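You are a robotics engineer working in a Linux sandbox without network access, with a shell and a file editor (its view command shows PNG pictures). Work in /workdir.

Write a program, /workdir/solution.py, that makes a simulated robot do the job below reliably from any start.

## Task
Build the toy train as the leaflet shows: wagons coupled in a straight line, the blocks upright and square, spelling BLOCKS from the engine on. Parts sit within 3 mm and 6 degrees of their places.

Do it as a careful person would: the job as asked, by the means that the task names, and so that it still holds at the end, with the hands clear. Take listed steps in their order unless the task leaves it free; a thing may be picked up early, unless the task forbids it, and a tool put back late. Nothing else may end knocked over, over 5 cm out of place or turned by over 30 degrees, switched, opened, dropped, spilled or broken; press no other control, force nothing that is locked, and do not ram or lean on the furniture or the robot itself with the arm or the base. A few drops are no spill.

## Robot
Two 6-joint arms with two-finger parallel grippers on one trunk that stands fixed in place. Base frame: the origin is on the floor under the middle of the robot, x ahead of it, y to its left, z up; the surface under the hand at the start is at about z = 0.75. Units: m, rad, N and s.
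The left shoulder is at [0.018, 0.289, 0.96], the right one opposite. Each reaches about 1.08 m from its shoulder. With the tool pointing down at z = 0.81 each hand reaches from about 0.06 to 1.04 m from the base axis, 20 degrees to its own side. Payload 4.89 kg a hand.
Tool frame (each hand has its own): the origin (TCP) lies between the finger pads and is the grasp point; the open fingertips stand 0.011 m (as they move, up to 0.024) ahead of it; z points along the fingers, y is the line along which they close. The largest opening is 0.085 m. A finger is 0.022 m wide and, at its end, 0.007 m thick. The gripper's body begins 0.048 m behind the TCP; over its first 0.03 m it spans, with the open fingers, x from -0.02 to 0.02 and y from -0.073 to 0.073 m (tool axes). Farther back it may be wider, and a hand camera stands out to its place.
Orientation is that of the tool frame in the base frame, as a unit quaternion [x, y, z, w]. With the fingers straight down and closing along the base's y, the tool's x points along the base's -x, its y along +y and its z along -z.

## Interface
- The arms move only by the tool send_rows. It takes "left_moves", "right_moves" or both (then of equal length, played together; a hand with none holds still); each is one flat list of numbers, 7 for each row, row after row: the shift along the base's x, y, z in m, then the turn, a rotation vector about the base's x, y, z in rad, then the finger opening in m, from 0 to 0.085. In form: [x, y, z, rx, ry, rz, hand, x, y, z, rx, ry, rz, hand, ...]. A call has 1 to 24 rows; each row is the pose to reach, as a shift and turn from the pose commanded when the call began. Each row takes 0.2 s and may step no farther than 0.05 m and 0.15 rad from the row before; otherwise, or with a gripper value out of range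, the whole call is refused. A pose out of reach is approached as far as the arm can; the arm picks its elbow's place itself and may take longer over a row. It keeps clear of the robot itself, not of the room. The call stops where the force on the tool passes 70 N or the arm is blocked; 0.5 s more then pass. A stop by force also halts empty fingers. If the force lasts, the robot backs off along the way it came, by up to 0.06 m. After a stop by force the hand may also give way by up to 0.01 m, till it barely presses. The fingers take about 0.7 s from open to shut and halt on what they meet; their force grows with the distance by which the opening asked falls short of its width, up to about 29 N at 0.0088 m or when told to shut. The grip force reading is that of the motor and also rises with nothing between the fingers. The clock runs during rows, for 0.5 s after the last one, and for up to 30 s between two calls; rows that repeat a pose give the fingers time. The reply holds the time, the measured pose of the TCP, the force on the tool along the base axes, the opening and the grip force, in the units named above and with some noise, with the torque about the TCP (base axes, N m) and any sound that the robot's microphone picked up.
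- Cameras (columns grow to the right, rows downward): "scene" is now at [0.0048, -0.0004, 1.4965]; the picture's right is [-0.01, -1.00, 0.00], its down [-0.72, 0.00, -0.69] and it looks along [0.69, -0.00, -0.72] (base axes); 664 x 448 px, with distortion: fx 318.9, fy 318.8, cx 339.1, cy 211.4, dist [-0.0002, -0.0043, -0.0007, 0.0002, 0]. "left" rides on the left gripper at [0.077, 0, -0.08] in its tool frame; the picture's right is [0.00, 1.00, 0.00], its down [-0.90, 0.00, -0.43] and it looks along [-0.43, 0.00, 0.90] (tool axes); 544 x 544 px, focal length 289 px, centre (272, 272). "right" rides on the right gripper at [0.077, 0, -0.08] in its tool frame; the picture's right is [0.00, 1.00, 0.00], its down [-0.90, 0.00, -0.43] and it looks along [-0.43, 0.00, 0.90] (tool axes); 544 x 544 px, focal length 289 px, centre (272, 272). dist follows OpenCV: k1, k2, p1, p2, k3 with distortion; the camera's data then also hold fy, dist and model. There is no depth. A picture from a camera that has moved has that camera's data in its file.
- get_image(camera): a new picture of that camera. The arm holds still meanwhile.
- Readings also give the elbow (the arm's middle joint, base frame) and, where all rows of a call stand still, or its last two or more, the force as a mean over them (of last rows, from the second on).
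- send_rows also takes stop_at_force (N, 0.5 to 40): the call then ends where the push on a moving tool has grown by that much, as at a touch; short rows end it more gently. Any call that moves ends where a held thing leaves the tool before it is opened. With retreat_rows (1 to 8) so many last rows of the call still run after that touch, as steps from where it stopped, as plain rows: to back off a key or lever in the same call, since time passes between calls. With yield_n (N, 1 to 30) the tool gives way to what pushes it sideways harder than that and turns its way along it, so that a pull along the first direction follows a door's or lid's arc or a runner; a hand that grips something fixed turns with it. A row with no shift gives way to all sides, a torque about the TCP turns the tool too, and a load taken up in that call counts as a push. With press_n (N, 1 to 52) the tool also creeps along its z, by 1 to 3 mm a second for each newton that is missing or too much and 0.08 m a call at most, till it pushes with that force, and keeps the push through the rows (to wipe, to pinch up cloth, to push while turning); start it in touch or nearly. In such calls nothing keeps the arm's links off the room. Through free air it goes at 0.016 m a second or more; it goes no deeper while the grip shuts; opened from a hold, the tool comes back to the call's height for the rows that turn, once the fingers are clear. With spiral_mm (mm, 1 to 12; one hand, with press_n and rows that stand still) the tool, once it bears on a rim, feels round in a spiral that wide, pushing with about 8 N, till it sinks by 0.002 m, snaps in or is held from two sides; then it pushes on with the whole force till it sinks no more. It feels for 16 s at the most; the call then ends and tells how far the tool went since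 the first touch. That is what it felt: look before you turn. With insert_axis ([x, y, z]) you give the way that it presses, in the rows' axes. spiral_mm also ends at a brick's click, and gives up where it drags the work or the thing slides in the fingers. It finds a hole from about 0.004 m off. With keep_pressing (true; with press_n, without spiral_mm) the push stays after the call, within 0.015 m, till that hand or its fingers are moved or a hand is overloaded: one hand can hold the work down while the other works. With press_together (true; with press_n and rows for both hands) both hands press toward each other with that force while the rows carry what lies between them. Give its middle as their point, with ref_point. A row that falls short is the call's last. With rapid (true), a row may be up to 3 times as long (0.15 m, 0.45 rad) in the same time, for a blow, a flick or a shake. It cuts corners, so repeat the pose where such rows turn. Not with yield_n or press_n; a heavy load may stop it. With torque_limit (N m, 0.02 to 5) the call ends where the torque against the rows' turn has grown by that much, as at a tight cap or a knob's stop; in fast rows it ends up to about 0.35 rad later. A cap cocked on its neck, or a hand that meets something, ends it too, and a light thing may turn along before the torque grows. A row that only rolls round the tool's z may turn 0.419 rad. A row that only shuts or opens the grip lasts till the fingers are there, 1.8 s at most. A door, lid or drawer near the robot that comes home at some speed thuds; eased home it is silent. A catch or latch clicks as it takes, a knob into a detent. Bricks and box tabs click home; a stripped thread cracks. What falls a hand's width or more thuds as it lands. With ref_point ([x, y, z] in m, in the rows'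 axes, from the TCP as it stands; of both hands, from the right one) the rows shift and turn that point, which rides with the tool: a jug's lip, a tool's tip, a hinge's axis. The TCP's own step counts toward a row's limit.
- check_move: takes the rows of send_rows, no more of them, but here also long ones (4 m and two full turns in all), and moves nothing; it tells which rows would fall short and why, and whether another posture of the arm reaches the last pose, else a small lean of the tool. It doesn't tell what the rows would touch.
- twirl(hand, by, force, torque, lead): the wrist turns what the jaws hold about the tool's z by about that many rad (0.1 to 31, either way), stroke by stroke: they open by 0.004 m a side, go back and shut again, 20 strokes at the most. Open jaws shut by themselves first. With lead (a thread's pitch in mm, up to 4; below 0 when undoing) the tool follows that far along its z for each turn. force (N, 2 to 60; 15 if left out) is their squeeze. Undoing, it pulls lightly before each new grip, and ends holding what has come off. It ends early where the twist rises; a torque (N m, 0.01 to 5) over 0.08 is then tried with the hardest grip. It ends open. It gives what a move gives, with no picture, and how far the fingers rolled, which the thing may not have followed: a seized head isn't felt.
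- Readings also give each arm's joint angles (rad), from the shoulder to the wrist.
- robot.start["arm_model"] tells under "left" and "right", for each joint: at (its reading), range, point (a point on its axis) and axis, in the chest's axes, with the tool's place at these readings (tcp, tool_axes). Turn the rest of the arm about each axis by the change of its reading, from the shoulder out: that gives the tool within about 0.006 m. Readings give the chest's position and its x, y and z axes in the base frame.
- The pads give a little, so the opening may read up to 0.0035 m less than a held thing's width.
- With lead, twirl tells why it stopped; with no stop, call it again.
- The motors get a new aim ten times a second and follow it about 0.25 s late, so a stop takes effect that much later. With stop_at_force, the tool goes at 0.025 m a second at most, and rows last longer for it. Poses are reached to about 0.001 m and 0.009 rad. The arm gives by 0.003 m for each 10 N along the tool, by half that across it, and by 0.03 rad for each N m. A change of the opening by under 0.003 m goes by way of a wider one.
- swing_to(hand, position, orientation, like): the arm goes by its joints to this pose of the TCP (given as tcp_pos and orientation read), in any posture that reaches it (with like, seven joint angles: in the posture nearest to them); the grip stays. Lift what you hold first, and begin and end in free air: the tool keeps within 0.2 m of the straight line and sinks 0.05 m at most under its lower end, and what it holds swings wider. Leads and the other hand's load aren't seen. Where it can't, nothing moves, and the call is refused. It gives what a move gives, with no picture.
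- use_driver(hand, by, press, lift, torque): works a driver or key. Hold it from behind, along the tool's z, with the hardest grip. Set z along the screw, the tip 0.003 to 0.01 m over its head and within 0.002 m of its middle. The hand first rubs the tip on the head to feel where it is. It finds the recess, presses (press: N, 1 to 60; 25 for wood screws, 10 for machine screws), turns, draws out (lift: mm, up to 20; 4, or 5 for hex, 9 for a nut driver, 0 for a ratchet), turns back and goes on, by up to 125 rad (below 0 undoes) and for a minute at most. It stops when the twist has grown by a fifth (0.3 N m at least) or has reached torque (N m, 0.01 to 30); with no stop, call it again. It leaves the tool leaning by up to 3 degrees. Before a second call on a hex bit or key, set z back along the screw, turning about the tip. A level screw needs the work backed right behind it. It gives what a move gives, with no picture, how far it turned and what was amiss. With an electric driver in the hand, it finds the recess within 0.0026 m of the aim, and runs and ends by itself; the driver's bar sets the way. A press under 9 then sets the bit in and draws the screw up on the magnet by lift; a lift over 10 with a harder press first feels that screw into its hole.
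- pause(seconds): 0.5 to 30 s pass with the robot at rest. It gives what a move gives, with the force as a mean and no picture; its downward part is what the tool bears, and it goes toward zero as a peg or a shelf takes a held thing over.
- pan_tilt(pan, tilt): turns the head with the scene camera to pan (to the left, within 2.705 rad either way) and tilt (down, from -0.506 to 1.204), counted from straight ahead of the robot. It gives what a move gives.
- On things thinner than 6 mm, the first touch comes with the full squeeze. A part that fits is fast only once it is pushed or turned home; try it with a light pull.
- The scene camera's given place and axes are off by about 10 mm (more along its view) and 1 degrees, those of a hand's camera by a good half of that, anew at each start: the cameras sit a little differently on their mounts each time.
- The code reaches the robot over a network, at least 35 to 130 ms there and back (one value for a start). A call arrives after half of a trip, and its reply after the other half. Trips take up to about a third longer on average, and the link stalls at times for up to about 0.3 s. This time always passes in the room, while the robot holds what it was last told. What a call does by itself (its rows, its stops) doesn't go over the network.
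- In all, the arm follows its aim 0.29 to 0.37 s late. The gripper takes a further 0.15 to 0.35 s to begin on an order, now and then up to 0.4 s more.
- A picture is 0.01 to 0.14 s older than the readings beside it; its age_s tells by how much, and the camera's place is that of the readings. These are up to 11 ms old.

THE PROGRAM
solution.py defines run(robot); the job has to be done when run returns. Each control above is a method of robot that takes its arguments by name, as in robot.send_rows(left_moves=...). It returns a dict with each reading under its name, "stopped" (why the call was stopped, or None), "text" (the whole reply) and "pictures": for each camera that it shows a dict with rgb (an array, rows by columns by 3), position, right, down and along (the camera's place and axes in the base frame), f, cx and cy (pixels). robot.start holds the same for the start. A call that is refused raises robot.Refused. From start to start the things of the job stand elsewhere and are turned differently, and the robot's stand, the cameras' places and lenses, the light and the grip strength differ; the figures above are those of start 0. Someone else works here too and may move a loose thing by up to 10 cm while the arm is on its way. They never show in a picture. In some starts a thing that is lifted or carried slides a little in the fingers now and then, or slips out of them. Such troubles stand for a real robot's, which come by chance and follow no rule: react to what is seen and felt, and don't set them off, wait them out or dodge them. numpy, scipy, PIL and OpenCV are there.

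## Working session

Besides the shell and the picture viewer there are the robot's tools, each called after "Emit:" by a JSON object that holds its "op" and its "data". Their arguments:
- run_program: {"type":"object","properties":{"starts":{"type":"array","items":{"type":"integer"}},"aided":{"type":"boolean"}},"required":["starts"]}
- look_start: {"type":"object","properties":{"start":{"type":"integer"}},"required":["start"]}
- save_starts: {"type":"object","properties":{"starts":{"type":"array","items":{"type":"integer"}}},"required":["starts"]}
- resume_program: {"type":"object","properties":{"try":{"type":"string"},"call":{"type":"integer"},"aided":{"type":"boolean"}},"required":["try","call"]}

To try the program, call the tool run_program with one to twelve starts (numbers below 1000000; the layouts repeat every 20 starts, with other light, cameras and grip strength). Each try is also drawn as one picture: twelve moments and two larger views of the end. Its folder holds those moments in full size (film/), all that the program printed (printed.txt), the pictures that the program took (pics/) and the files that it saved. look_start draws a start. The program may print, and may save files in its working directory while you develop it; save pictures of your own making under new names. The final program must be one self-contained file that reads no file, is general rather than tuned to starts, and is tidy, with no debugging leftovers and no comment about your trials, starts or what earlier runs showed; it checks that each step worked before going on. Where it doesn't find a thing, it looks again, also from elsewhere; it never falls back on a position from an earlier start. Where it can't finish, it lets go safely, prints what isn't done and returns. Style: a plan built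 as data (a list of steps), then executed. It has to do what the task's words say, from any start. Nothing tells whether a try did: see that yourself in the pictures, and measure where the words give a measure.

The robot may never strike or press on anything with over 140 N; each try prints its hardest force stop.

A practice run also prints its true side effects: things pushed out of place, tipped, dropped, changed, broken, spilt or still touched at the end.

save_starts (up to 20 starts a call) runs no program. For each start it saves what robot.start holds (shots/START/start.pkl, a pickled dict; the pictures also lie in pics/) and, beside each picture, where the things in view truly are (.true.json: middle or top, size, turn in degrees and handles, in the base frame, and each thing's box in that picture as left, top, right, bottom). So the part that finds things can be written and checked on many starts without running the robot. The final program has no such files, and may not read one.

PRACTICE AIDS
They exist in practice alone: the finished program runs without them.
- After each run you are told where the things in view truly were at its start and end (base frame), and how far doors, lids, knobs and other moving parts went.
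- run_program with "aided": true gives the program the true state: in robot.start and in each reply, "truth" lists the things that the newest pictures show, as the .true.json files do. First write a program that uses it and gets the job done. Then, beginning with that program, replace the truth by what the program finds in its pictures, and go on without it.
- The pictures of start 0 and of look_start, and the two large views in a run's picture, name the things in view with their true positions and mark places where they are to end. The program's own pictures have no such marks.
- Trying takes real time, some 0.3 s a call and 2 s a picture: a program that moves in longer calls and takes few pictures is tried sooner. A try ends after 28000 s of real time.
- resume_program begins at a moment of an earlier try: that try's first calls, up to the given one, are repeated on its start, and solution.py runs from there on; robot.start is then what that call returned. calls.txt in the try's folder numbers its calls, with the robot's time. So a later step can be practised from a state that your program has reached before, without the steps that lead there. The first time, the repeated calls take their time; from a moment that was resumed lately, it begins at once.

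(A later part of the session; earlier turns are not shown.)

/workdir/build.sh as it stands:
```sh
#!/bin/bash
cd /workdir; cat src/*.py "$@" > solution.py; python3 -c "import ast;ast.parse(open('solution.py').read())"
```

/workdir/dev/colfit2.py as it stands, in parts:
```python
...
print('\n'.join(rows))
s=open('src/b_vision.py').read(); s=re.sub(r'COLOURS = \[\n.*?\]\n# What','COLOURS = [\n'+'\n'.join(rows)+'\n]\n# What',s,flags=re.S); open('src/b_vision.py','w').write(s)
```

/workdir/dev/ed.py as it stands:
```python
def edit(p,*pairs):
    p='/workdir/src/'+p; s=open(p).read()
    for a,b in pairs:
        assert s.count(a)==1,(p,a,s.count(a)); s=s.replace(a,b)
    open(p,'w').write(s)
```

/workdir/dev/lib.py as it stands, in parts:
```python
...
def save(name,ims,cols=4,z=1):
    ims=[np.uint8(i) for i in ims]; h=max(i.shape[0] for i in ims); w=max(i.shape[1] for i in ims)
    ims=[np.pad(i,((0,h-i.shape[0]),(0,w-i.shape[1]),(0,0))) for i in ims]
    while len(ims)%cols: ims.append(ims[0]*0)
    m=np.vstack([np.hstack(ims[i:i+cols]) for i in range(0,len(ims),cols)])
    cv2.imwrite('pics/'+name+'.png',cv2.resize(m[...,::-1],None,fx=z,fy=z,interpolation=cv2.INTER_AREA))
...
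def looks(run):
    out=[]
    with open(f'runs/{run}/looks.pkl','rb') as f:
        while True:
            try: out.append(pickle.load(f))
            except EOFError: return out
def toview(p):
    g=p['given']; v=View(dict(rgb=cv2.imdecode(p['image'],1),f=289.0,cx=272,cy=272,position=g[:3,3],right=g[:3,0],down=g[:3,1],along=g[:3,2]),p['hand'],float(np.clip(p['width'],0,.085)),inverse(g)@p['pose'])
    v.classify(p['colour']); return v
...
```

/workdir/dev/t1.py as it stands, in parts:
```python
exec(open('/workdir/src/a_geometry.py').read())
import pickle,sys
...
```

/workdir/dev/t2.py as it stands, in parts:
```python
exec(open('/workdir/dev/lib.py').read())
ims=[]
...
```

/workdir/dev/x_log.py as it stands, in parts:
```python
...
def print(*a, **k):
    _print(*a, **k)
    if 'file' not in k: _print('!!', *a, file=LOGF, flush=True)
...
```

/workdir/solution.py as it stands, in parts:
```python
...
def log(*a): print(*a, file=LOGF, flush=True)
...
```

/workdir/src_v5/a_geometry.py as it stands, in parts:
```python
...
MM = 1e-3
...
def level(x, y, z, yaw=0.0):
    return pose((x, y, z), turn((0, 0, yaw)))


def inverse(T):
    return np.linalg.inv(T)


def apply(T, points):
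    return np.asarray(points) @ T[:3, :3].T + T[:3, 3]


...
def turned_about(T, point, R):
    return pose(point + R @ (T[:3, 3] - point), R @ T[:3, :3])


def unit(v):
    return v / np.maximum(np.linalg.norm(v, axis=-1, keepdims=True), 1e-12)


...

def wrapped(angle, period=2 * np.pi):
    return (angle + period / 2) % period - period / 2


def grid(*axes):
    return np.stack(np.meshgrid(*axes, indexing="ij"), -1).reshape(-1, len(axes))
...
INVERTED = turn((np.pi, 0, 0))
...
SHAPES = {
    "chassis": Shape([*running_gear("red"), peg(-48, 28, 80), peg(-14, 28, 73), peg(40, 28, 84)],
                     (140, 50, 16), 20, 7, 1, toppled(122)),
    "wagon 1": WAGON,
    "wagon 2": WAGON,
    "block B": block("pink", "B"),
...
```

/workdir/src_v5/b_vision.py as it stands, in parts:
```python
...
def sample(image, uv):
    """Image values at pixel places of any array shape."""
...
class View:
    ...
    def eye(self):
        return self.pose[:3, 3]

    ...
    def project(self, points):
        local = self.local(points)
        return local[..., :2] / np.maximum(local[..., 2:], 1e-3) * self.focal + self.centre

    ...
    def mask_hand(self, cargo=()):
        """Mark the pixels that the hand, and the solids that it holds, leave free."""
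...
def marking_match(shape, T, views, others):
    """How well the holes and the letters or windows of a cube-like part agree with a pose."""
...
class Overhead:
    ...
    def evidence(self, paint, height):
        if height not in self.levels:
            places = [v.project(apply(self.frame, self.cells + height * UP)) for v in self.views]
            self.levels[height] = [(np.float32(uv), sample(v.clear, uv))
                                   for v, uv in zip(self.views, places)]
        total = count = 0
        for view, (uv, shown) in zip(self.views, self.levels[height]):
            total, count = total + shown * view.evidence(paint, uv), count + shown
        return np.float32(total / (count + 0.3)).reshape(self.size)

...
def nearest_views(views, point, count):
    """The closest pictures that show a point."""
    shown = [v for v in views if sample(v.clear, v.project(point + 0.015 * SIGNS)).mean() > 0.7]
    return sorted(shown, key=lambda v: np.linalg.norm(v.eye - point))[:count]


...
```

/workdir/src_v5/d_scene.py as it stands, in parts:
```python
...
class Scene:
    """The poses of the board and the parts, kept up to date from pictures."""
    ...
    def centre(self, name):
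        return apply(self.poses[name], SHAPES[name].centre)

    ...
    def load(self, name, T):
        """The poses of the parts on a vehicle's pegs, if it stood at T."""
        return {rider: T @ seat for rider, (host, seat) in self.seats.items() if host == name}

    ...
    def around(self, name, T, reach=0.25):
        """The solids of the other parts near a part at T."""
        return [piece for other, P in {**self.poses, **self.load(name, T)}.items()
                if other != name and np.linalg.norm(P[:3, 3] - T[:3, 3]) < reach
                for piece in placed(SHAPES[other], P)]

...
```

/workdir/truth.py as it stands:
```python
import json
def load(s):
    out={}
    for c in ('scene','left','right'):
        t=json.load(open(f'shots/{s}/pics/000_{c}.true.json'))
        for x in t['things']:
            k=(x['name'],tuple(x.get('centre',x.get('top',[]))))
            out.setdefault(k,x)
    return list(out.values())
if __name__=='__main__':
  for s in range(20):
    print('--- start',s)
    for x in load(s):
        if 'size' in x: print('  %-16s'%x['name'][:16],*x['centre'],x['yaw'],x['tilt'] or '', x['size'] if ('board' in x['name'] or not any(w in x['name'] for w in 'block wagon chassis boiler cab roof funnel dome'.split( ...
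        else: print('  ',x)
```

```bash
cd /workdir; grep -n -B22 -A22 "did not close" runs/026_start251/log.txt | cut -c1-180; grep -c STRAIGHTEN runs/026_start2*/log.txt; grep "out of line" runs/026_start2*/log.txt
```

```text
106-   grasped off [-0.3 -0.  -0.3 -0.3 -0.  -0.4]
107-   grip cab [0.98] [ 0.2 -0.   0.  -0.4  0.5 -0.2] w 0.0422
108-  look 30 left t=185
109- PUT
110-   grip cab [0.84, 0.84, 0.84] [-0.1 -0.   0.1  0.1 -0.  -0. ] w 0.0422
111-  look 31 left t=189
112-   track chassis True [0.93] [-0.1 -0.1  0.   0.   0.   0.1] 1
113-   approach err [0.7 0.  0.5] [-0.1  0.3 -0.4]
114-   grip cab [0.79, 0.79, 0.79] [ 0.1 -0.1 -0.1  0.1 -0.   0. ] w 0.0422
115-  look 32 left t=191
116-   send err 3.2 left t=195 z 0.8238 F [0.7 0.4 1.5] w 0.0422 stopped in row 16 (left hand): the force on the tool changed by as much as 
117-   release; off [ 0.4 -0.3  0.2 -0.  -0.   0.3]
118-   fingers 0.0600 -> 0.0605 [-0.5, 0.0, -0.8]
119-  look 33 left t=198
120-   track chassis True [0.91] [ 0.   0.1  0.  -0.  -0.   0.1] 1
121-   track cab True [0.79] [ 0.3 -0.1  0.  -0.   0.   0.2] 1
122-PICK funnel left cost 0.1 arrives tilts 0 0 at [0.6809 0.2816 0.7754]
123-  look 34 left t=202
124-   track funnel True [0.78, 0.45, 0.44, 0.18, 0.2, 0.22, 0.21, 0.28, 0.19, 0.29, 0.24, 0.22, 0.18, 0.25, 0.23, 0.4, 0.76] [ 0.2  0.2  0.  -0.   0.   0. ] 1
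125-   approach err [-0.3 -1.2  1. ] [ 0.1 -0.1 -0.1]
126-   approach err [0.1 0.8 0.3] [ 0.1 -0.1 -0.1]
127-   fingers 0.0140 -> 0.0142 [0.4, -1.0, -0.6]
128:!! mount funnel: the fingers did not close on the funnel
129-RECOVER {'thoroughly': False}
130-  look 35 left t=214
131-  look 36 left t=217
132-  look 37 left t=222
133-   track chassis True [0.92] [-0.  -0.1 -0.   0.   0.  -0.1] 2
134-   track wagon 1 True [0.76] [ 0.1  0.1 -0.  -0.  -0.   0.1] 1
135-   track wagon 2 True [0.76] [-0.3 -0.6  0.   0.   0.  -0.1] 1
136-   track block B True [0.94] [ 0.   0.1 -0.   0.   0.  -0. ] 1
137-   track block O True [0.88] [ 0.1  0.1 -0.   0.   0.   0. ] 1
138-   track block C True [0.85] [-0.3  0.2 -0.   0.   0.   0.1] 2
139-   track block S True [0.95] [ 0.1  0.1 -0.   0.   0.  -0. ] 1
140-   track boiler True [0.68] [-0.1 -0.3 -0.  -0.  -0.   0.6] 2
141-   track roof True [0.96] [-0.  -0.1  0.  -0.   0.   0.1] 3
142-   track funnel False [0.0, 0.0, 0.0, 0.0, 0.0, 0.0, 0.0, 0.0, 0.0, 0.0, 0.0, 0.0, 0.0, 0.0, 0.0, 0.0, 0.0] [0. 0. 0. 0. 0. 0.] 3
143-   track dome True [0.91, 0.91, 0.91, 0.47, 0.58, 0.53, 0.53, 0.59, 0.53, 0.41, 0.41, 0.34, 0.31, 0.42, 0.49, 0.26, 0.92] [ 0.   0.1 -0.   0.  -0.  -0. ] 3
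144-   find funnel True 1s 32 0.87 ([0.7549, 0.218, 0.7752], -110.1, [0.0, -0.0, 1.0])
145-PICK funnel left cost 0.1 arrives tilts 0 0 at [0.7549 0.218  0.7752]
146-  look 38 left t=228
147-   track funnel True [0.82, 0.83, 0.83, 0.23, 0.23, 0.18, 0.23, 0.19, 0.24, 0.26, 0.25, 0.21, 0.23, 0.22, 0.25, 0.38, 0.82] [ 0.1  0.  -0.  -0.  -0.  -0. ] 1
148-   approach err [ 0.  -0.5  0.6] [ 0.1 -0.1  0.3]
149-   approach err [ 0.7  0.3 -0.4] [ 0.1  0.4 -0.3]
150-   fingers 0.0139 -> 0.0281 [-1.0, -0.1, -0.4]
runs/026_start245/log.txt:2
runs/026_start251/log.txt:2
runs/026_start245/log.txt:   out of line [('wagon 1', np.float64(14.1)), ('wagon 2', np.float64(20.7))]
runs/026_start245/log.txt:   out of line [('wagon 1', np.float64(0.6)), ('wagon 2', np.float64(23.4))]
runs/026_start245/log.txt:   out of line [('wagon 1', np.float64(0.5)), ('wagon 2', np.float64(0.7))]
runs/026_start251/log.txt:   out of line [('wagon 1', np.float64(14.4)), ('wagon 2', np.float64(20.9))]
runs/026_start251/log.txt:   out of line [('wagon 1', np.float64(1.4)), ('wagon 2', np.float64(23.3))]
runs/026_start251/log.txt:   out of line [('wagon 1', np.float64(1.3)), ('wagon 2', np.float64(0.3))]
```

```bash
cd /workdir; python3 - <<'E'
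import sys; sys.path.insert(0,'dev')
from ed import edit
edit('a_geometry.py',('''def wrapped(angle, period=2 * np.pi):
    return (angle + period / 2) % period - period / 2


''',''))
edit('b_vision.py',("        total = count = 0\n","        total = count = np.zeros(len(self.cells), np.float32)\n"))
open('dev/lib.py','a').write("def wrapped(angle, period=2*np.pi): return (angle+period/2)%period-period/2\n")
E
./build.sh; python3 -c "import ast;ast.parse(open('solution.py').read())"; grep -c "log(" solution.py; grep -n "practice\|pickle" solution.py; wc -l solution.py; md5sum solution.py; cp -r src src_v6
```

```text
4
1954 solution.py
4dadc0b2f37cadd108a250038c18b8e5  solution.py
```

Emit:
{"op": "run_program", "data": {"starts": [300,301,302,303,304,305,306]}}

```text
start 300: the program ran to its end; ended at 676 s after 370 calls; force stops 0; side effects: none; picture: runs/027_start300/film.png
truly, at the start (base frame, m): red-wheeled engine chassis middle [0.712, -0.109, 0.801], turned 33.0 degrees; train wagon middle [0.887, -0.002, 0.787], turned -90.0 degrees; train wagon middle [0.899, -0.221, 0.787], turned -64.0 degrees; black boiler middle [0.838, 0.387, 0.776], turned -86.0 degrees; red cab middle [0.719, 0.001, 0.782], turned 174.0 degrees; white roof middle [0.795, 0.099, 0.767], turned 146.0 degrees; grey funnel middle [0.682, 0.13, 0.775], turned -43.0 degrees; gold dome middle [0.6, 0.129, 0.77], turned 72.0 degrees; pink peg block middle [0.666, -0.45, 0.773], turned -40.0 degrees; orange peg block middle [0.819, -0.407, 0.777], turned 48.0 degrees; yellow peg block middle [0.578, -0.401, 0.774], turned -135.0 degrees; green peg block middle [0.7, 0.332, 0.777], turned -111.0 degrees; blue peg block middle [0.557, -0.254, 0.768],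 turned 80.0 degrees; purple peg block middle [0.739, -0.292, 0.777], turned 23.0 degrees; base tier left door middle [0.732, 0.484, 0.871], turned to 0.0 degrees (shut 0.0, open 150.0)
truly, at the end (base frame, m): red-wheeled engine chassis middle [0.673, 0.177, 0.801], turned -90.0 degrees; train wagon middle [0.671, -0.154, 0.787], turned -91.0 degrees; train wagon middle [0.672, 0.018, 0.787], turned -90.0 degrees; black boiler middle [0.673, 0.221, 0.804], turned -90.0 degrees; red cab middle [0.673, 0.15, 0.81], turned 180.0 degrees; white roof middle [0.673, 0.149, 0.841], turned 180.0 degrees; grey funnel middle [0.673, 0.238, 0.837], turned -68.0 degrees; gold dome middle [0.674, 0.204, 0.832], turned 107.0 degrees; pink peg block middle [0.672, 0.062, 0.805], turned 0.0 degrees; orange peg block middle [0.672, 0.015, 0.805], turned 90.0 degrees; yellow peg block middle [0.672, -0.032, 0.805], turned -90.0 degrees; green peg block middle [0.672, -0.11, 0.805], turned 179.0 degrees; blue peg block middle [0.672, -0.157, 0.805], turned 0.0 degrees; purple peg block middle [0.671, -0.204, 0.805], turned 0.0 degrees
truly, parts that move: base tier left door turns from 0 (shut) to 150 (open) degrees: 0 at the start, 0 to 0 on the way, 0 at the end; base tier door frame turns from 0 (shut) to 90 (open) degrees: 90 at the start, 90 to 90 on the way, 90 at the end; base tier front snap bead slides from 0 (shut) to 4 (open) mm: 0 at the start, 0 to 0 on the way, 0 at the end
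mount roof: the roof slipped out of the fingers
mount roof: the left arm stopped in row 1 (left hand): the held thing left the tool; the commanded pose is now the measured one
mount block K: the block K does not go down to its place
mount block S: the right arm stopped in row 4 (right hand): the held thing left the tool; the commanded pose is now the measured one
The train is built.

start 301: the program ran to its end; ended at 701 s after 369 calls; force stops 0; side effects: none; picture: runs/027_start301/film.png
truly, at the start (base frame, m): red-wheeled engine chassis middle [0.731, 0.002, 0.801], turned -83.0 degrees; train wagon middle [0.749, -0.386, 0.787], turned -13.0 degrees; train wagon middle [0.725, -0.258, 0.787], turned 1.0 degrees; black boiler middle [0.547, 0.06, 0.776], turned 154.0 degrees; red cab middle [0.64, 0.002, 0.782], turned 179.0 degrees; white roof middle [0.536, 0.261, 0.767], turned -76.0 degrees; grey funnel middle [0.916, -0.106, 0.775], turned -125.0 degrees; gold dome middle [0.688, 0.204, 0.77], turned -115.0 degrees; pink peg block middle [0.645, -0.184, 0.777], turned 88.0 degrees; orange peg block middle [0.727, -0.174, 0.777], turned 23.0 degrees; yellow peg block middle [0.56, -0.351, 0.777], turned 96.0 degrees; green peg block middle [0.87, 0.105, 0.777], turned 100.0 degrees; blue peg block middle [0.631, -0.087, 0.777], turned 65.0 degrees; purple peg block middle [0.548, -0.519, 0.772], turned -22.0 degrees; base tier left door middle [0.604, 0.429, 0.871], turned to 0.0 degrees (shut 0.0, open 150.0); base tier door frame middle [0.713, 0.425, 0.846], turned to 90.0 degrees (shut 0.0, open 90.0)
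truly, at the end (base frame, m): red-wheeled engine chassis middle [0.723, 0.175, 0.801], turned -89.0 degrees; train wagon middle [0.725, 0.017, 0.787], turned -90.0 degrees; train wagon middle [0.726, -0.158, 0.787], turned -90.0 degrees; black boiler middle [0.722, 0.219, 0.804], turned 91.0 degrees; red cab middle [0.724, 0.148, 0.81], turned -179.0 degrees; white roof middle [0.723, 0.146, 0.841], turned -89.0 degrees; grey funnel middle [0.722, 0.235, 0.837], turned -22.0 degrees; gold dome middle [0.723, 0.202, 0.832], turned -155.0 degrees; pink peg block middle [0.724, 0.061, 0.805], turned 91.0 degrees; orange peg block middle [0.724, 0.014, 0.805], turned 0.0 degrees; yellow peg block middle [0.724, -0.033, 0.805], turned 91.0 degrees; green peg block middle [0.726, -0.114, 0.805], turned 90.0 degrees; blue peg block middle [0.726, -0.161, 0.805], turned 90.0 degrees; purple peg block middle [0.725, -0.209, 0.805], turned 1.0 degrees; base tier left side panel middle [0.487, 0.636, 0.872], turned to 90.0 degrees (shut 0.0, open 90.0); base tier left door middle [0.604, 0.429, 0.871], turned to 0.0 degrees (shut 0.0, open 150.0)
truly, parts that move: base tier left door turns from 0 (shut) to 150 (open) degrees: 0 at the start, 0 to 0 on the way, 0 at the end; base tier door frame turns from 0 (shut) to 90 (open) degrees: 90 at the start, 90 to 90 on the way, 90 at the end; base tier front snap bead slides from 0 (shut) to 4 (open) mm: 0 at the start, 0 to 0 on the way, 0 at the end; base tier left side panel turns from 0 (shut) to 90 (open) degrees: 90 at the start, 90 to 90 on the way, 90 at the end; base tier right door turns from 0 (shut) to 150 (open) degrees: 0 at the start, 0 to 0 on the way, 0 at the end
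mount boiler: the left arm stopped in row 10 (left hand): the held thing left the tool; the commanded pose is now the measured one
couple wagon 2: the fingers did not close on the block L
mount block O: the right arm stopped in row 13 (right hand): the held thing left the tool; the commanded pose is now the measured one
mount block S: the block S has moved
The train is built.

start 302: the program ran to its end; ended at 538 s after 310 calls; force stops 0; side effects: none; picture: runs/027_start302/film.png
truly, at the start (base frame, m): red-wheeled engine chassis middle [0.883, 0.351, 0.797], turned 101.0 degrees; train wagon middle [0.853, 0.005, 0.787], turned 95.0 degrees; train wagon middle [0.715, -0.396, 0.787], turned 146.0 degrees; black boiler middle [0.718, 0.229, 0.776], turned 27.0 degrees; red cab middle [0.574, 0.175, 0.782], turned -139.0 degrees; white roof middle [0.66, 0.416, 0.767], turned 36.0 degrees; grey funnel middle [0.525, 0.249, 0.775], turned -89.0 degrees; gold dome middle [0.607, 0.253, 0.77], turned 40.0 degrees; pink peg block middle [0.489, -0.474, 0.768], turned 19.0 degrees; orange peg block middle [0.605, -0.23, 0.777], turned 18.0 degrees; yellow peg block middle [0.518, -0.177, 0.777], turned -9.0 degrees; green peg block middle [0.475, 0.068, 0.773], turned 107.0 degrees; blue peg block middle [0.633, -0.035, 0.777], turned -154.0 degrees; purple peg block middle [0.577, 0.037, 0.777], turned -168.0 degrees; base tier front snap bead middle [0.74, 0.489, 0.967], slid to 0.0 (shut 0.0, open 0.004); base tier left door middle [0.631, 0.487, 0.871], turned to 0.0 degrees (shut 0.0, open 150.0)
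truly, at the end (base frame, m): red-wheeled engine chassis middle [0.682, 0.237, 0.801], turned -90.0 degrees; train wagon middle [0.682, 0.079, 0.787], turned -90.0 degrees; train wagon middle [0.683, -0.094, 0.787], turned -91.0 degrees; black boiler middle [0.683, 0.28, 0.804], turned 90.0 degrees; red cab middle [0.682, 0.209, 0.81], turned -90.0 degrees; white roof middle [0.682, 0.208, 0.841], turned 0.0 degrees; grey funnel middle [0.682, 0.297, 0.837], turned -82.0 degrees; gold dome middle [0.682, 0.264, 0.832], turned 31.0 degrees; pink peg block middle [0.683, 0.123, 0.805], turned 90.0 degrees; orange peg block middle [0.683, 0.076, 0.805], turned -1.0 degrees; yellow peg block middle [0.683, 0.029, 0.805], turned -1.0 degrees; green peg block middle [0.683, -0.05, 0.805], turned 89.0 degrees; blue peg block middle [0.683, -0.098, 0.805], turned 180.0 degrees; purple peg block middle [0.682, -0.145, 0.805], turned 179.0 degrees; base tier left door middle [0.631, 0.487, 0.871], turned to 0.0 degrees (shut 0.0, open 150.0); base tier left side panel middle [0.505, 0.688, 0.872], turned to 90.0 degrees (shut 0.0, open 90.0)
truly, parts that move: base tier front snap bead slides from 0 (shut) to 4 (open) mm: 0 at the start, 0 to 0 on the way, 0 at the end; base tier left door turns from 0 (shut) to 150 (open) degrees: 0 at the start, 0 to 0 on the way, 0 at the end; base tier door frame turns from 0 (shut) to 90 (open) degrees: 90 at the start, 90 to 90 on the way, 90 at the end; base tier left side panel turns from 0 (shut) to 90 (open) degrees: 90 at the start, 90 to 90 on the way, 90 at the end; base tier right door turns from 0 (shut) to 150 (open) degrees: 0 at the start, 0 to 0 on the way, 0 at the end
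The train is built.

start 303: the program ran to its end; ended at 550 s after 317 calls; force stops 0; side effects: none; picture: runs/027_start303/film.png
truly, at the start (base frame, m): red-wheeled engine chassis middle [0.806, 0.22, 0.801], turned 0.0 degrees; train wagon middle [0.842, -0.089, 0.787], turned -24.0 degrees; train wagon middle [0.847, -0.44, 0.786], turned -95.0 degrees; black boiler middle [0.665, 0.282, 0.776], turned -109.0 degrees; red cab middle [0.665, 0.146, 0.782], turned -127.0 degrees; white roof middle [0.833, 0.315, 0.767], turned 104.0 degrees; grey funnel middle [0.917, 0.041, 0.775], turned -23.0 degrees; gold dome middle [0.741, 0.323, 0.77], turned -116.0 degrees; pink peg block middle [0.736, -0.201, 0.777], turned 65.0 degrees; orange peg block middle [0.64, -0.058, 0.777], turned -178.0 degrees; yellow peg block middle [0.82, -0.232, 0.777], turned 114.0 degrees; green peg block middle [0.949, 0.323, 0.777], turned -33.0 degrees; blue peg block middle [0.909, -0.298, 0.777], turned -114.0 degrees; purple peg block middle [0.685, -0.567, 0.768], turned 38.0 degrees; base tier left door middle [0.731, 0.437, 0.871], turned to 0.0 degrees (shut 0.0, open 150.0)
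truly, at the end (base frame, m): red-wheeled engine chassis middle [0.643, 0.006, 0.801], turned -90.0 degrees; train wagon middle [0.642, -0.152, 0.787], turned -90.0 degrees; train wagon middle [0.64, -0.327, 0.787], turned -90.0 degrees; black boiler middle [0.643, 0.049, 0.804], turned -90.0 degrees; red cab middle [0.643, -0.023, 0.81], turned 179.0 degrees; white roof middle [0.643, -0.023, 0.841], turned -1.0 degrees; grey funnel middle [0.642, 0.066, 0.837], turned -50.0 degrees; gold dome middle [0.643, 0.031, 0.832], turned -66.0 degrees; pink peg block middle [0.643, -0.108, 0.805], turned 90.0 degrees; orange peg block middle [0.641, -0.156, 0.805], turned 179.0 degrees; yellow peg block middle [0.642, -0.203, 0.805], turned 90.0 degrees; green peg block middle [0.64, -0.283, 0.805], turned 179.0 degrees; blue peg block middle [0.64, -0.33, 0.805], turned -90.0 degrees; purple peg block middle [0.641, -0.377, 0.805], turned 90.0 degrees; base tier left side panel middle [0.605, 0.638, 0.872], turned to 90.0 degrees (shut 0.0, open 90.0)
truly, parts that move: base tier left door turns from 0 (shut) to 150 (open) degrees: 0 at the start, 0 to 0 on the way, 0 at the end; base tier door frame turns from 0 (shut) to 90 (open) degrees: 90 at the start, 90 to 90 on the way, 90 at the end; base tier front snap bead slides from 0 (shut) to 4 (open) mm: 0 at the start, 0 to 0 on the way, 0 at the end; base tier left side panel turns from 0 (shut) to 90 (open) degrees: 90 at the start, 90 to 90 on the way, 90 at the end; base tier right door turns from 0 (shut) to 150 (open) degrees: 0 at the start, 0 to 0 on the way, 0 at the end
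mount boiler: the boiler slipped out of the fingers
mount boiler: the left arm stopped in row 1 (left hand): the held thing left the tool; the commanded pose is now the measured one
The train is built.

start 304: the program ran to its end; ended at 532 s after 309 calls; force stops 0; side effects: none; picture: runs/027_start304/film.png
truly, at the start (base frame, m): red-wheeled engine chassis middle [0.612, 0.178, 0.801], turned -90.0 degrees; train wagon middle [0.766, -0.017, 0.787], turned 111.0 degrees; train wagon middle [0.582, -0.097, 0.787], turned 40.0 degrees; black boiler middle [0.525, 0.176, 0.776], turned 137.0 degrees; red cab middle [0.668, 0.313, 0.782], turned 138.0 degrees; white roof middle [0.806, 0.222, 0.767], turned -162.0 degrees; grey funnel middle [0.825, 0.352, 0.775], turned -32.0 degrees; gold dome middle [0.656, 0.414, 0.77], turned 33.0 degrees; pink peg block middle [0.664, -0.218, 0.777], turned -90.0 degrees; orange peg block middle [0.659, -0.422, 0.777], turned 1.0 degrees; yellow peg block middle [0.459, -0.23, 0.777], turned 5.0 degrees; green peg block middle [0.465, 0.096, 0.777], turned -176.0 degrees; blue peg block middle [0.45, -0.305, 0.777], turned 75.0 degrees; purple peg block middle [0.682, -0.313, 0.777], turned -21.0 degrees; base tier front snap bead middle [0.666, 0.484, 0.967], slid to 0.0 (shut 0.0, open 0.004); base tier left door middle [0.557, 0.482, 0.871], turned to 0.0 degrees (shut 0.0, open 150.0)
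truly, at the end (base frame, m): red-wheeled engine chassis middle [0.582, 0.176, 0.801], turned -89.0 degrees; train wagon middle [0.584, 0.018, 0.787], turned -89.0 degrees; train wagon middle [0.586, -0.154, 0.787], turned -89.0 degrees; black boiler middle [0.581, 0.219, 0.804], turned 90.0 degrees; red cab middle [0.582, 0.147, 0.81], turned 91.0 degrees; white roof middle [0.582, 0.148, 0.841], turned -89.0 degrees; grey funnel middle [0.581, 0.236, 0.837], turned -67.0 degrees; gold dome middle [0.581, 0.203, 0.832], turned 65.0 degrees; pink peg block middle [0.583, 0.063, 0.805], turned 0.0 degrees; orange peg block middle [0.584, 0.015, 0.805], turned 1.0 degrees; yellow peg block middle [0.585, -0.032, 0.805], turned 1.0 degrees; green peg block middle [0.585, -0.109, 0.805], turned -180.0 degrees; blue peg block middle [0.586, -0.157, 0.805], turned 91.0 degrees; purple peg block middle [0.587, -0.204, 0.805], turned 1.0 degrees; base tier left door middle [0.557, 0.482, 0.871], turned to 0.0 degrees (shut 0.0, open 150.0); base tier left side panel middle [0.431, 0.683, 0.872], turned to 90.0 degrees (shut 0.0, open 90.0)
truly, parts that move: base tier front snap bead slides from 0 (shut) to 4 (open) mm: 0 at the start, 0 to 0 on the way, 0 at the end; base tier left door turns from 0 (shut) to 150 (open) degrees: 0 at the start, 0 to 0 on the way, 0 at the end; base tier door frame turns from 0 (shut) to 90 (open) degrees: 90 at the start, 90 to 90 on the way, 90 at the end; base tier left side panel turns from 0 (shut) to 90 (open) degrees: 90 at the start, 90 to 90 on the way, 90 at the end; base tier right door turns from 0 (shut) to 150 (open) degrees: 0 at the start, 0 to 0 on the way, 0 at the end
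The train is built.

start 305: the program ran to its end; ended at 590 s after 352 calls; force stops 0; side effects: none; picture: runs/027_start305/film.png
truly, at the start (base frame, m): red-wheeled engine chassis middle [0.536, 0.025, 0.797], turned -57.0 degrees; train wagon middle [0.769, -0.123, 0.787], turned 149.0 degrees; train wagon middle [0.76, -0.353, 0.787], turned -85.0 degrees; black boiler middle [0.565, 0.397, 0.776], turned -136.0 degrees; red cab middle [0.545, 0.316, 0.782], turned -153.0 degrees; white roof middle [0.775, 0.316, 0.767], turned 65.0 degrees; grey funnel middle [0.855, 0.417, 0.775], turned 157.0 degrees; gold dome middle [0.927, 0.324, 0.77], turned 63.0 degrees; pink peg block middle [0.659, -0.257, 0.777], turned -19.0 degrees; orange peg block middle [0.632, -0.498, 0.768], turned 44.0 degrees; yellow peg block middle [0.593, -0.139, 0.777], turned -22.0 degrees; green peg block middle [0.879, 0.259, 0.777], turned 46.0 degrees; blue peg block middle [0.548, -0.368, 0.777], turned -167.0 degrees; purple peg block middle [0.886, -0.253, 0.777], turned 103.0 degrees; base tier front snap bead middle [0.727, 0.486, 0.967], slid to 0.0 (shut 0.0, open 0.004); base tier left door middle [0.618, 0.484, 0.871], turned to 0.0 degrees (shut 0.0, open 150.0)
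truly, at the end (base frame, m): red-wheeled engine chassis middle [0.592, 0.177, 0.801], turned -90.0 degrees; train wagon middle [0.593, 0.02, 0.787], turned -89.0 degrees; train wagon middle [0.592, -0.153, 0.787], turned -90.0 degrees; black boiler middle [0.592, 0.22, 0.804], turned -90.0 degrees; red cab middle [0.593, 0.148, 0.81], turned -180.0 degrees; white roof middle [0.591, 0.15, 0.841], turned 0.0 degrees; grey funnel middle [0.592, 0.237, 0.837], turned 127.0 degrees; gold dome middle [0.592, 0.203, 0.832], turned 46.0 degrees; pink peg block middle [0.593, 0.063, 0.805], turned 0.0 degrees; orange peg block middle [0.593, 0.016, 0.805], turned 90.0 degrees; yellow peg block middle [0.592, -0.031, 0.805], turned 1.0 degrees; green peg block middle [0.592, -0.11, 0.805], turned 0.0 degrees; blue peg block middle [0.592, -0.156, 0.805], turned -88.0 degrees; purple peg block middle [0.592, -0.204, 0.805], turned 89.0 degrees; base tier left door middle [0.618, 0.484, 0.871], turned to 0.0 degrees (shut 0.0, open 150.0); base tier left side panel middle [0.494, 0.687, 0.872], turned to 90.0 degrees (shut 0.0, open 90.0)
truly, parts that move: base tier front snap bead slides from 0 (shut) to 4 (open) mm: 0 at the start, 0 to 0 on the way, 0 at the end; base tier left door turns from 0 (shut) to 150 (open) degrees: 0 at the start, 0 to 0 on the way, 0 at the end; base tier door frame turns from 0 (shut) to 90 (open) degrees: 90 at the start, 90 to 90 on the way, 90 at the end; base tier left side panel turns from 0 (shut) to 90 (open) degrees: 90 at the start, 90 to 90 on the way, 90 at the end; base tier right door turns from 0 (shut) to 150 (open) degrees: 0 at the start, 0 to 0 on the way, 0 at the end
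mount block S: the right arm stopped in row 13 (right hand): the held thing left the tool; the commanded pose is now the measured one
The train is built.

start 306: the program ran to its end; ended at 613 s after 336 calls; force stops 0; side effects: none; picture: runs/027_start306/film.png
truly, at the start (base frame, m): red-wheeled engine chassis middle [0.628, 0.119, 0.801], turned -179.0 degrees; train wagon middle [0.65, -0.14, 0.787], turned -88.0 degrees; train wagon middle [0.729, -0.366, 0.787], turned -154.0 degrees; black boiler middle [0.642, 0.356, 0.776], turned 33.0 degrees; red cab middle [0.763, 0.382, 0.782], turned 88.0 degrees; white roof middle [0.581, 0.204, 0.767], turned 30.0 degrees; grey funnel middle [0.564, 0.325, 0.775], turned -115.0 degrees; gold dome middle [0.465, 0.228, 0.77], turned -40.0 degrees; pink peg block middle [0.809, -0.257, 0.777], turned 178.0 degrees; orange peg block middle [0.623, -0.488, 0.775], turned -68.0 degrees; yellow peg block middle [0.545, -0.4, 0.777], turned 21.0 degrees; green peg block middle [0.556, -0.062, 0.777], turned -141.0 degrees; blue peg block middle [0.485, -0.498, 0.774], turned 157.0 degrees; purple peg block middle [0.514, -0.319, 0.777], turned 91.0 degrees; base tier front snap bead middle [0.69, 0.439, 0.967], slid to 0.0 (shut 0.0, open 0.004); base tier left door middle [0.581, 0.437, 0.871], turned to 0.0 degrees (shut 0.0, open 150.0)
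truly, at the end (base frame, m): red-wheeled engine chassis middle [0.554, 0.168, 0.801], turned -90.0 degrees; train wagon middle [0.552, 0.01, 0.787], turned -90.0 degrees; train wagon middle [0.553, -0.163, 0.787], turned -90.0 degrees; black boiler middle [0.554, 0.211, 0.804], turned 90.0 degrees; red cab middle [0.554, 0.139, 0.81], turned 0.0 degrees; white roof middle [0.554, 0.14, 0.841], turned 0.0 degrees; grey funnel middle [0.553, 0.229, 0.837], turned -39.0 degrees; gold dome middle [0.554, 0.194, 0.832], turned -48.0 degrees; pink peg block middle [0.552, 0.055, 0.805], turned -90.0 degrees; orange peg block middle [0.552, 0.007, 0.805], turned -90.0 degrees; yellow peg block middle [0.551, -0.04, 0.805], turned 90.0 degrees; green peg block middle [0.554, -0.12, 0.805], turned -90.0 degrees; blue peg block middle [0.554, -0.167, 0.805], turned 180.0 degrees; purple peg block middle [0.553, -0.214, 0.805], turned 89.0 degrees; base tier left side panel middle [0.455, 0.638, 0.872], turned to 90.0 degrees (shut 0.0, open 90.0); base tier left door middle [0.581, 0.437, 0.871], turned to 0.0 degrees (shut 0.0, open 150.0)
truly, parts that move: base tier front snap bead slides from 0 (shut) to 4 (open) mm: 0 at the start, 0 to 0 on the way, 0 at the end; base tier left door turns from 0 (shut) to 150 (open) degrees: 0 at the start, 0 to 0 on the way, 0 at the end; base tier door frame turns from 0 (shut) to 90 (open) degrees: 90 at the start, 90 to 90 on the way, 90 at the end; base tier left side panel turns from 0 (shut) to 90 (open) degrees: 90 at the start, 90 to 90 on the way, 90 at the end; base tier right door turns from 0 (shut) to 150 (open) degrees: 0 at the start, 0 to 0 on the way, 0 at the end; base tier left snap bead slides from 0 (shut) to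 4 (open) mm: 0 at the start, 0 to 0 on the way, 0 at the end
mount block K: the block K has moved
mount block S: the block S slipped out of the fingers
mount block S: the right arm stopped in row 1 (right hand): the held thing left the tool; the commanded pose is now the measured one
The train is built.
```

```bash
cd /workdir; ls runs/027_start300 runs/027_start300/film; ls runs/027_start300/pics | tail -8; python3 -c "
import cv2;print(cv2.imread('runs/027_start300/film.png').shape)"
```

```text
runs/027_start300:
calls.txt
film
film.png
pics
printed.txt
solution.py

runs/027_start300/film:
00_0s.png
01_23s.png
02_49s.png
03_98s.png
04_125s.png
05_161s.png
06_202s.png
07_255s.png
08_320s.png
09_444s.png
10_549s.png
11_676s.png
409_right.json
409_right.png
411_right.json
411_right.png
414_left.json
414_left.png
416_left.json
416_left.png
(1000, 1280, 3)
```

View /workdir/runs/027_start300/film.png

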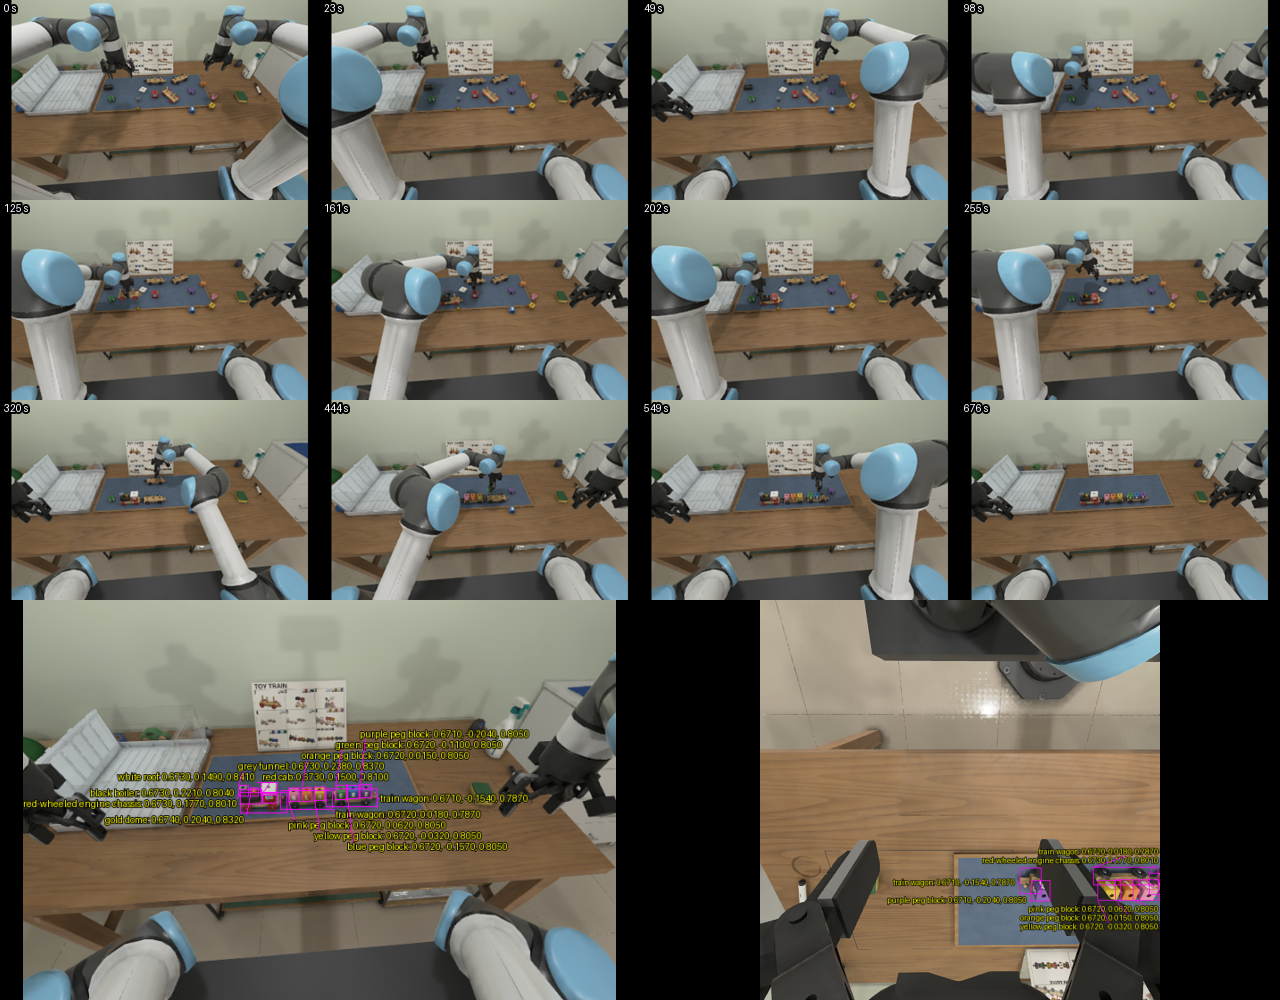

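```bash
cd /workdir; cat runs/027_start300/pics/416_left.json | head -c 600; cat > dev/side.py <<'E'
import sys,glob,json,cv2,numpy as np
# args: run:x:y of the engine ...
rows=[]
for a in sys.argv[1:]:
    run,x,y=a.split(':'); x,y=float(x),float(y); fs=sorted(glob.glob(f'/workdir/runs/{run}/pics/*.png'),key=lambda f:int(f.split('/')[-1].split('_')[0]))[-6:]
    tiles=[]
    for y0,y1 in ((y+.085,y-.08),(y-.08,y-.25),(y-.25,y-.42)):
        Y,Z=np.meshgrid(np.linspace(y0,y1,420),np.linspace(.865,.755,275)); P=np.stack([0*Y+x-.018,Y,Z],-1); best=None
        for f in fs:
            c=json.load(open(f[:-3]+'json')); c=c.get('camera',c) if isinstance(c.get('camera'),dict) else c
            L=(P-c['position'])@np.c_[c['right'],c['down'],c['along']]; uv=L[...,:2]/L[...,2:]*c['f']+(c['cx'],c['cy'])
            d=np.array(c['position'])-P.mean((0,1)); s=-d[0]/np.linalg.norm(d)**3*(((uv>0)&(uv<544)).all(-1).mean())**4
            if best is None or s>best[0]: best=(s,f,uv)
        tiles.append(cv2.remap(cv2.imread(best[1]),np.float32(best[2]),None,cv2.INTER_CUBIC))
    r=np.hstack(tiles)[20:255]; r=cv2.putText(r.copy(),run[-3:],(5,22),0,.7,(0,255,255),2); rows.append(r)
cv2.imwrite('/workdir/pics/side.png',np.vstack(rows))
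E
python3 dev/side.py 027_start300:.672:.177 027_start301:.724:.175 027_start302:.682:.237 027_start303:.642:.006 027_start304:.584:.176 027_start305:.592:.177 027_start306:.553:.168
```

```text
{"position": [0.5771, 0.109, 1.0067], "right": [-0.6389, 0.7692, -0.0021], "down": [0.6657, 0.5543, 0.4996], "along": [0.3854, 0.3177, -0.8663], "f": 289.0, "cx": 272.0, "cy": 272.0, "age_s": 0.034}
```

View /workdir/pics/side.png

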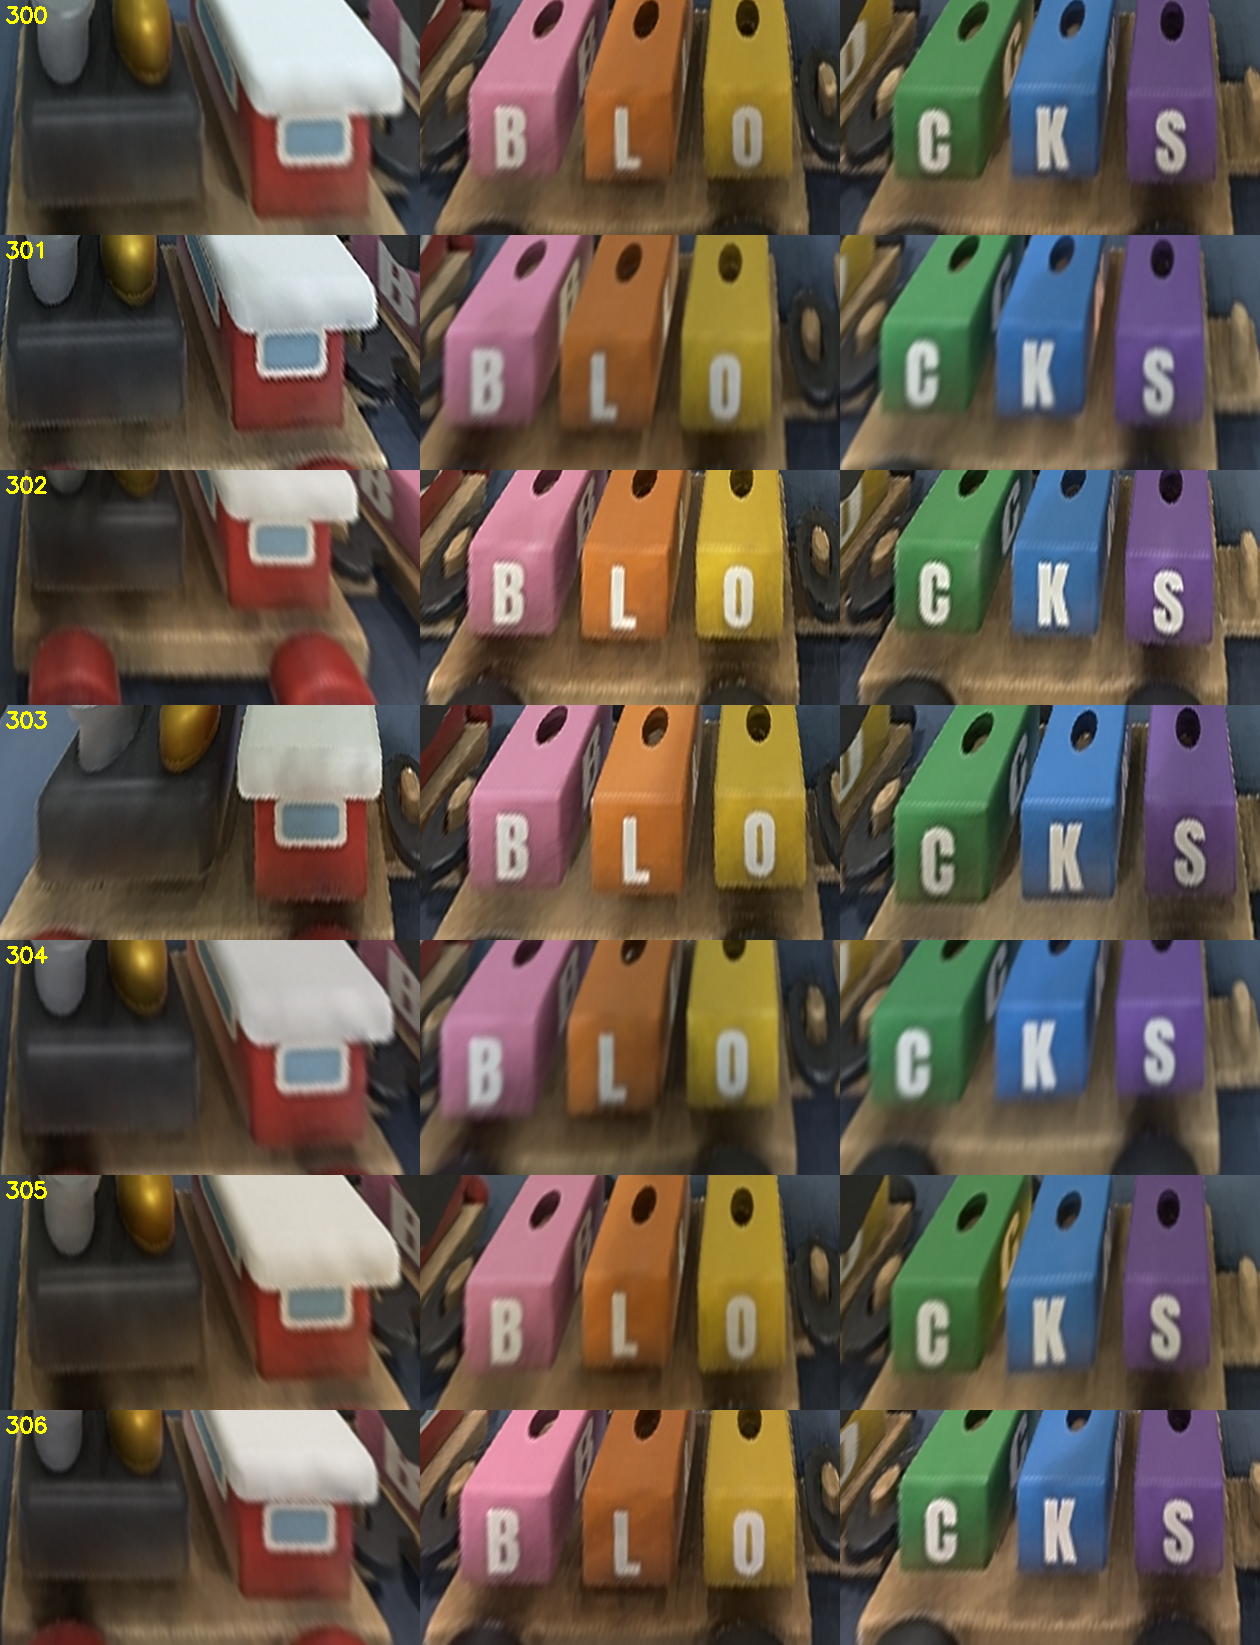

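```bash
cd /workdir; export OMP_NUM_THREADS=1; cat > dev/t32.py <<'E'
exec(open('/workdir/dev/lib.py').read())
np.set_printoptions(suppress=True,linewidth=200,precision=3)
for run in sys.argv[1:]:
    L=looks(run); k=12; V=[toview(q) for q in L[:12]]; p=L[12]
    for v in V: v.pose=v.given@(inverse([q for q in L[12:] if q['hand']==v.hand][0]['given'])@[q for q in L[12:] if q['hand']==v.hand][0]['pose']); v.mask_hand()
    W=[toview(q) for q in L[-6:]]
    out=[]
    for VV,q in ((V,p),(W,L[-1])):
        sc=Scene(q['board']); sc.poses=dict(q['poses']); d=[]
        for n in ('block B','block L','block O','block C','block K','block S'):
            sh=SHAPES[n]; T=sc.poses[n]; vs=nearest_views(VV,sc.centre(n),5); o=sc.around(n,T)
            a=marking_match(sh,T,vs,o); b=marking_match(sh,T@turned_about(np.eye(4),sh.centre,INVERTED),vs,o); d.append('%s %.2f%+.3f'%(n[-1],a,a-b))
        out.append(' '.join(d))
    print(run[-3:],' || '.join(out),flush=True)
E
python3 dev/t32.py $(cd runs; ls -d 02[456]_*)
```

```text
Traceback (most recent call last):
  File "/workdir/dev/t32.py", line 11, in <module>
    sh=SHAPES[n]; T=sc.poses[n]; vs=nearest_views(VV,sc.centre(n),5); o=sc.around(n,T)
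                    ~~~~~~~~^^^
KeyError: 'block B'
```

```bash
cd /workdir; export OMP_NUM_THREADS=1; ls runs/*/looks.pkl; sed -i 's/            sh=SHAPES\[n\]; T=sc.poses\[n\]; vs/            if n not in sc.poses: continue\n            sh=SHAPES[n]; T=sc.poses[n]; vs/' dev/t32.py; python3 dev/t32.py $(cd runs; ls -d 02[456]_*)
```

```text
runs/007_start4/looks.pkl
runs/008_start4/looks.pkl
runs/009_start12/looks.pkl
runs/009_start4/looks.pkl
runs/011_start108/looks.pkl
runs/011_start111/looks.pkl
runs/011_start113/looks.pkl
runs/020_start119/looks.pkl
runs/020_start237/looks.pkl
runs/020_start258/looks.pkl
runs/020_start266/looks.pkl
runs/020_start269/looks.pkl
runs/021_start220/looks.pkl
runs/021_start223/looks.pkl
runs/021_start241/looks.pkl
runs/021_start251/looks.pkl
runs/022_start251/looks.pkl
runs/024_start222/looks.pkl
runs/024_start245/looks.pkl
runs/024_start275/looks.pkl
runs/025_start222/looks.pkl
runs/025_start245/looks.pkl
runs/025_start275/looks.pkl
runs/026_start245/looks.pkl
runs/026_start251/looks.pkl
222 B 0.88+0.042 L 0.94+0.146 O 0.95-0.000 C 0.94+0.031 K 0.94+0.029 S 0.93+0.007 || L 0.89+0.401 O 1.00+0.000 C 1.00+0.000 K 0.92+0.023 S 0.92+0.015
245 B 0.88+0.013 L 0.85+0.243 O 0.91-0.000 C 0.92+0.019 K 0.90+0.027 S 0.88+0.007 || B 0.83-0.003 L 0.85+0.230 O 0.89-0.000 C 0.88+0.006 K 0.89+0.031 S 0.92-0.000
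275 B 0.85+0.020 L 0.84+0.169 O 0.81+0.000 C 0.90+0.022 K 0.91+0.029 S 0.89+0.007 || L 0.81+0.284 O 0.71+0.000 C 0.80+0.037 K 0.93+0.007 S 0.82+0.023
222 B 0.88+0.043 L 0.94+0.145 O 0.95-0.000 C 0.95+0.034 K 0.94+0.036 S 0.95+0.013 || B 0.93+0.012 L 0.92+0.286 O 0.89-0.000 C 0.86-0.005 K 0.87+0.037 S 0.87-0.009
245 B 0.88+0.013 L 0.85+0.248 O 0.91-0.000 C 0.91+0.020 K 0.90+0.025 S 0.88+0.008 || B 0.86+0.007 L 0.88+0.176 O 0.88-0.000 C 0.87+0.014 K 0.86+0.007 S 0.89-0.001
275 B 0.84+0.017 L 0.84+0.162 O 0.80+0.000 C 0.90+0.022 K 0.91+0.028 S 0.89+0.010 || B 0.87+0.028 L 0.89+0.241 O 0.89-0.000 C 0.89+0.029 K 0.85+0.034 S 0.90+0.006
245 B 0.88+0.012 L 0.85+0.237 O 0.91+0.000 C 0.91+0.019 K 0.90+0.020 S 0.88+0.007 || B 0.88+0.022 L 0.88+0.272 O 0.89-0.000 C 0.90+0.021 K 0.88+0.059 S 0.93+0.006
251 B 0.88+0.015 L 0.87+0.225 O 0.87+0.000 C 0.90+0.022 K 0.87+0.046 S 0.89+0.004 || B 0.89+0.036 L 0.90+0.245 O 0.91+0.000 C 0.90+0.022 K 0.90+0.065 S 0.92+0.016
```

```bash
cd /workdir; export OMP_NUM_THREADS=1; cat > dev/t33.py <<'E'
exec(open('/workdir/dev/lib.py').read())
# rectified side faces of held blocks
D=[]
for f in sorted(glob.glob('runs/0[12]*/looks.pkl')):
    run=f.split('/')[1]
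    try: L=looks(run)
    except Exception as e: print(run,e); continue
    for i,p in enumerate(L):
        if not(p['held'] or '').startswith('block') or p['image'].ndim>2: continue
        D.append(dict(run=run,i=i,name=p['held'],first=not L[i-1]['held'],p={k:p[k] for k in('image','given','pose','hand','width','colour')},T=p['poses'][p['held']]))
print(len(D),Counter(d['name'] for d in D)); pickle.dump(D,open('dev/held.pkl','wb'))
a,b=np.meshgrid(np.linspace(-18,18,145),np.linspace(18,-18,145)); acc={}; ims=[]
for d in D:
    v=toview(d['p']); sh=SHAPES[d['name']]; best=None
    for k in range(4):
        W=apply(d['T']@level(0,0,0,k*np.pi/2),np.stack([0*a+18,a,b+18],-1)*MM); m=W.mean((0,1)); fc=unit(m-apply(d['T'],sh.centre))@unit(v.eye-m)
        if best is None or fc>best[0]: best=(fc,W)
    im=sample(v.image,v.project(best[1])); 
    if best[0]>.4: acc.setdefault(d['name'],[]).append(im)
for n in sorted(acc): print(n,len(acc[n])); 
save('m',[np.mean(acc[n],0) for n in sorted(acc)]+[np.mean(acc[n],0)[::-1,::-1] for n in sorted(acc)]+[acc[n][len(acc[n])*j//3] for j in range(3) for n in sorted(acc)],6,1.5)
E
python3 dev/t33.py
```

```text
379 Counter({'block B': 66, 'block K': 66, 'block L': 65, 'block S': 65, 'block C': 61, 'block O': 56})
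block B 66
block C 57
block K 63
block L 62
block O 53
block S 62
```

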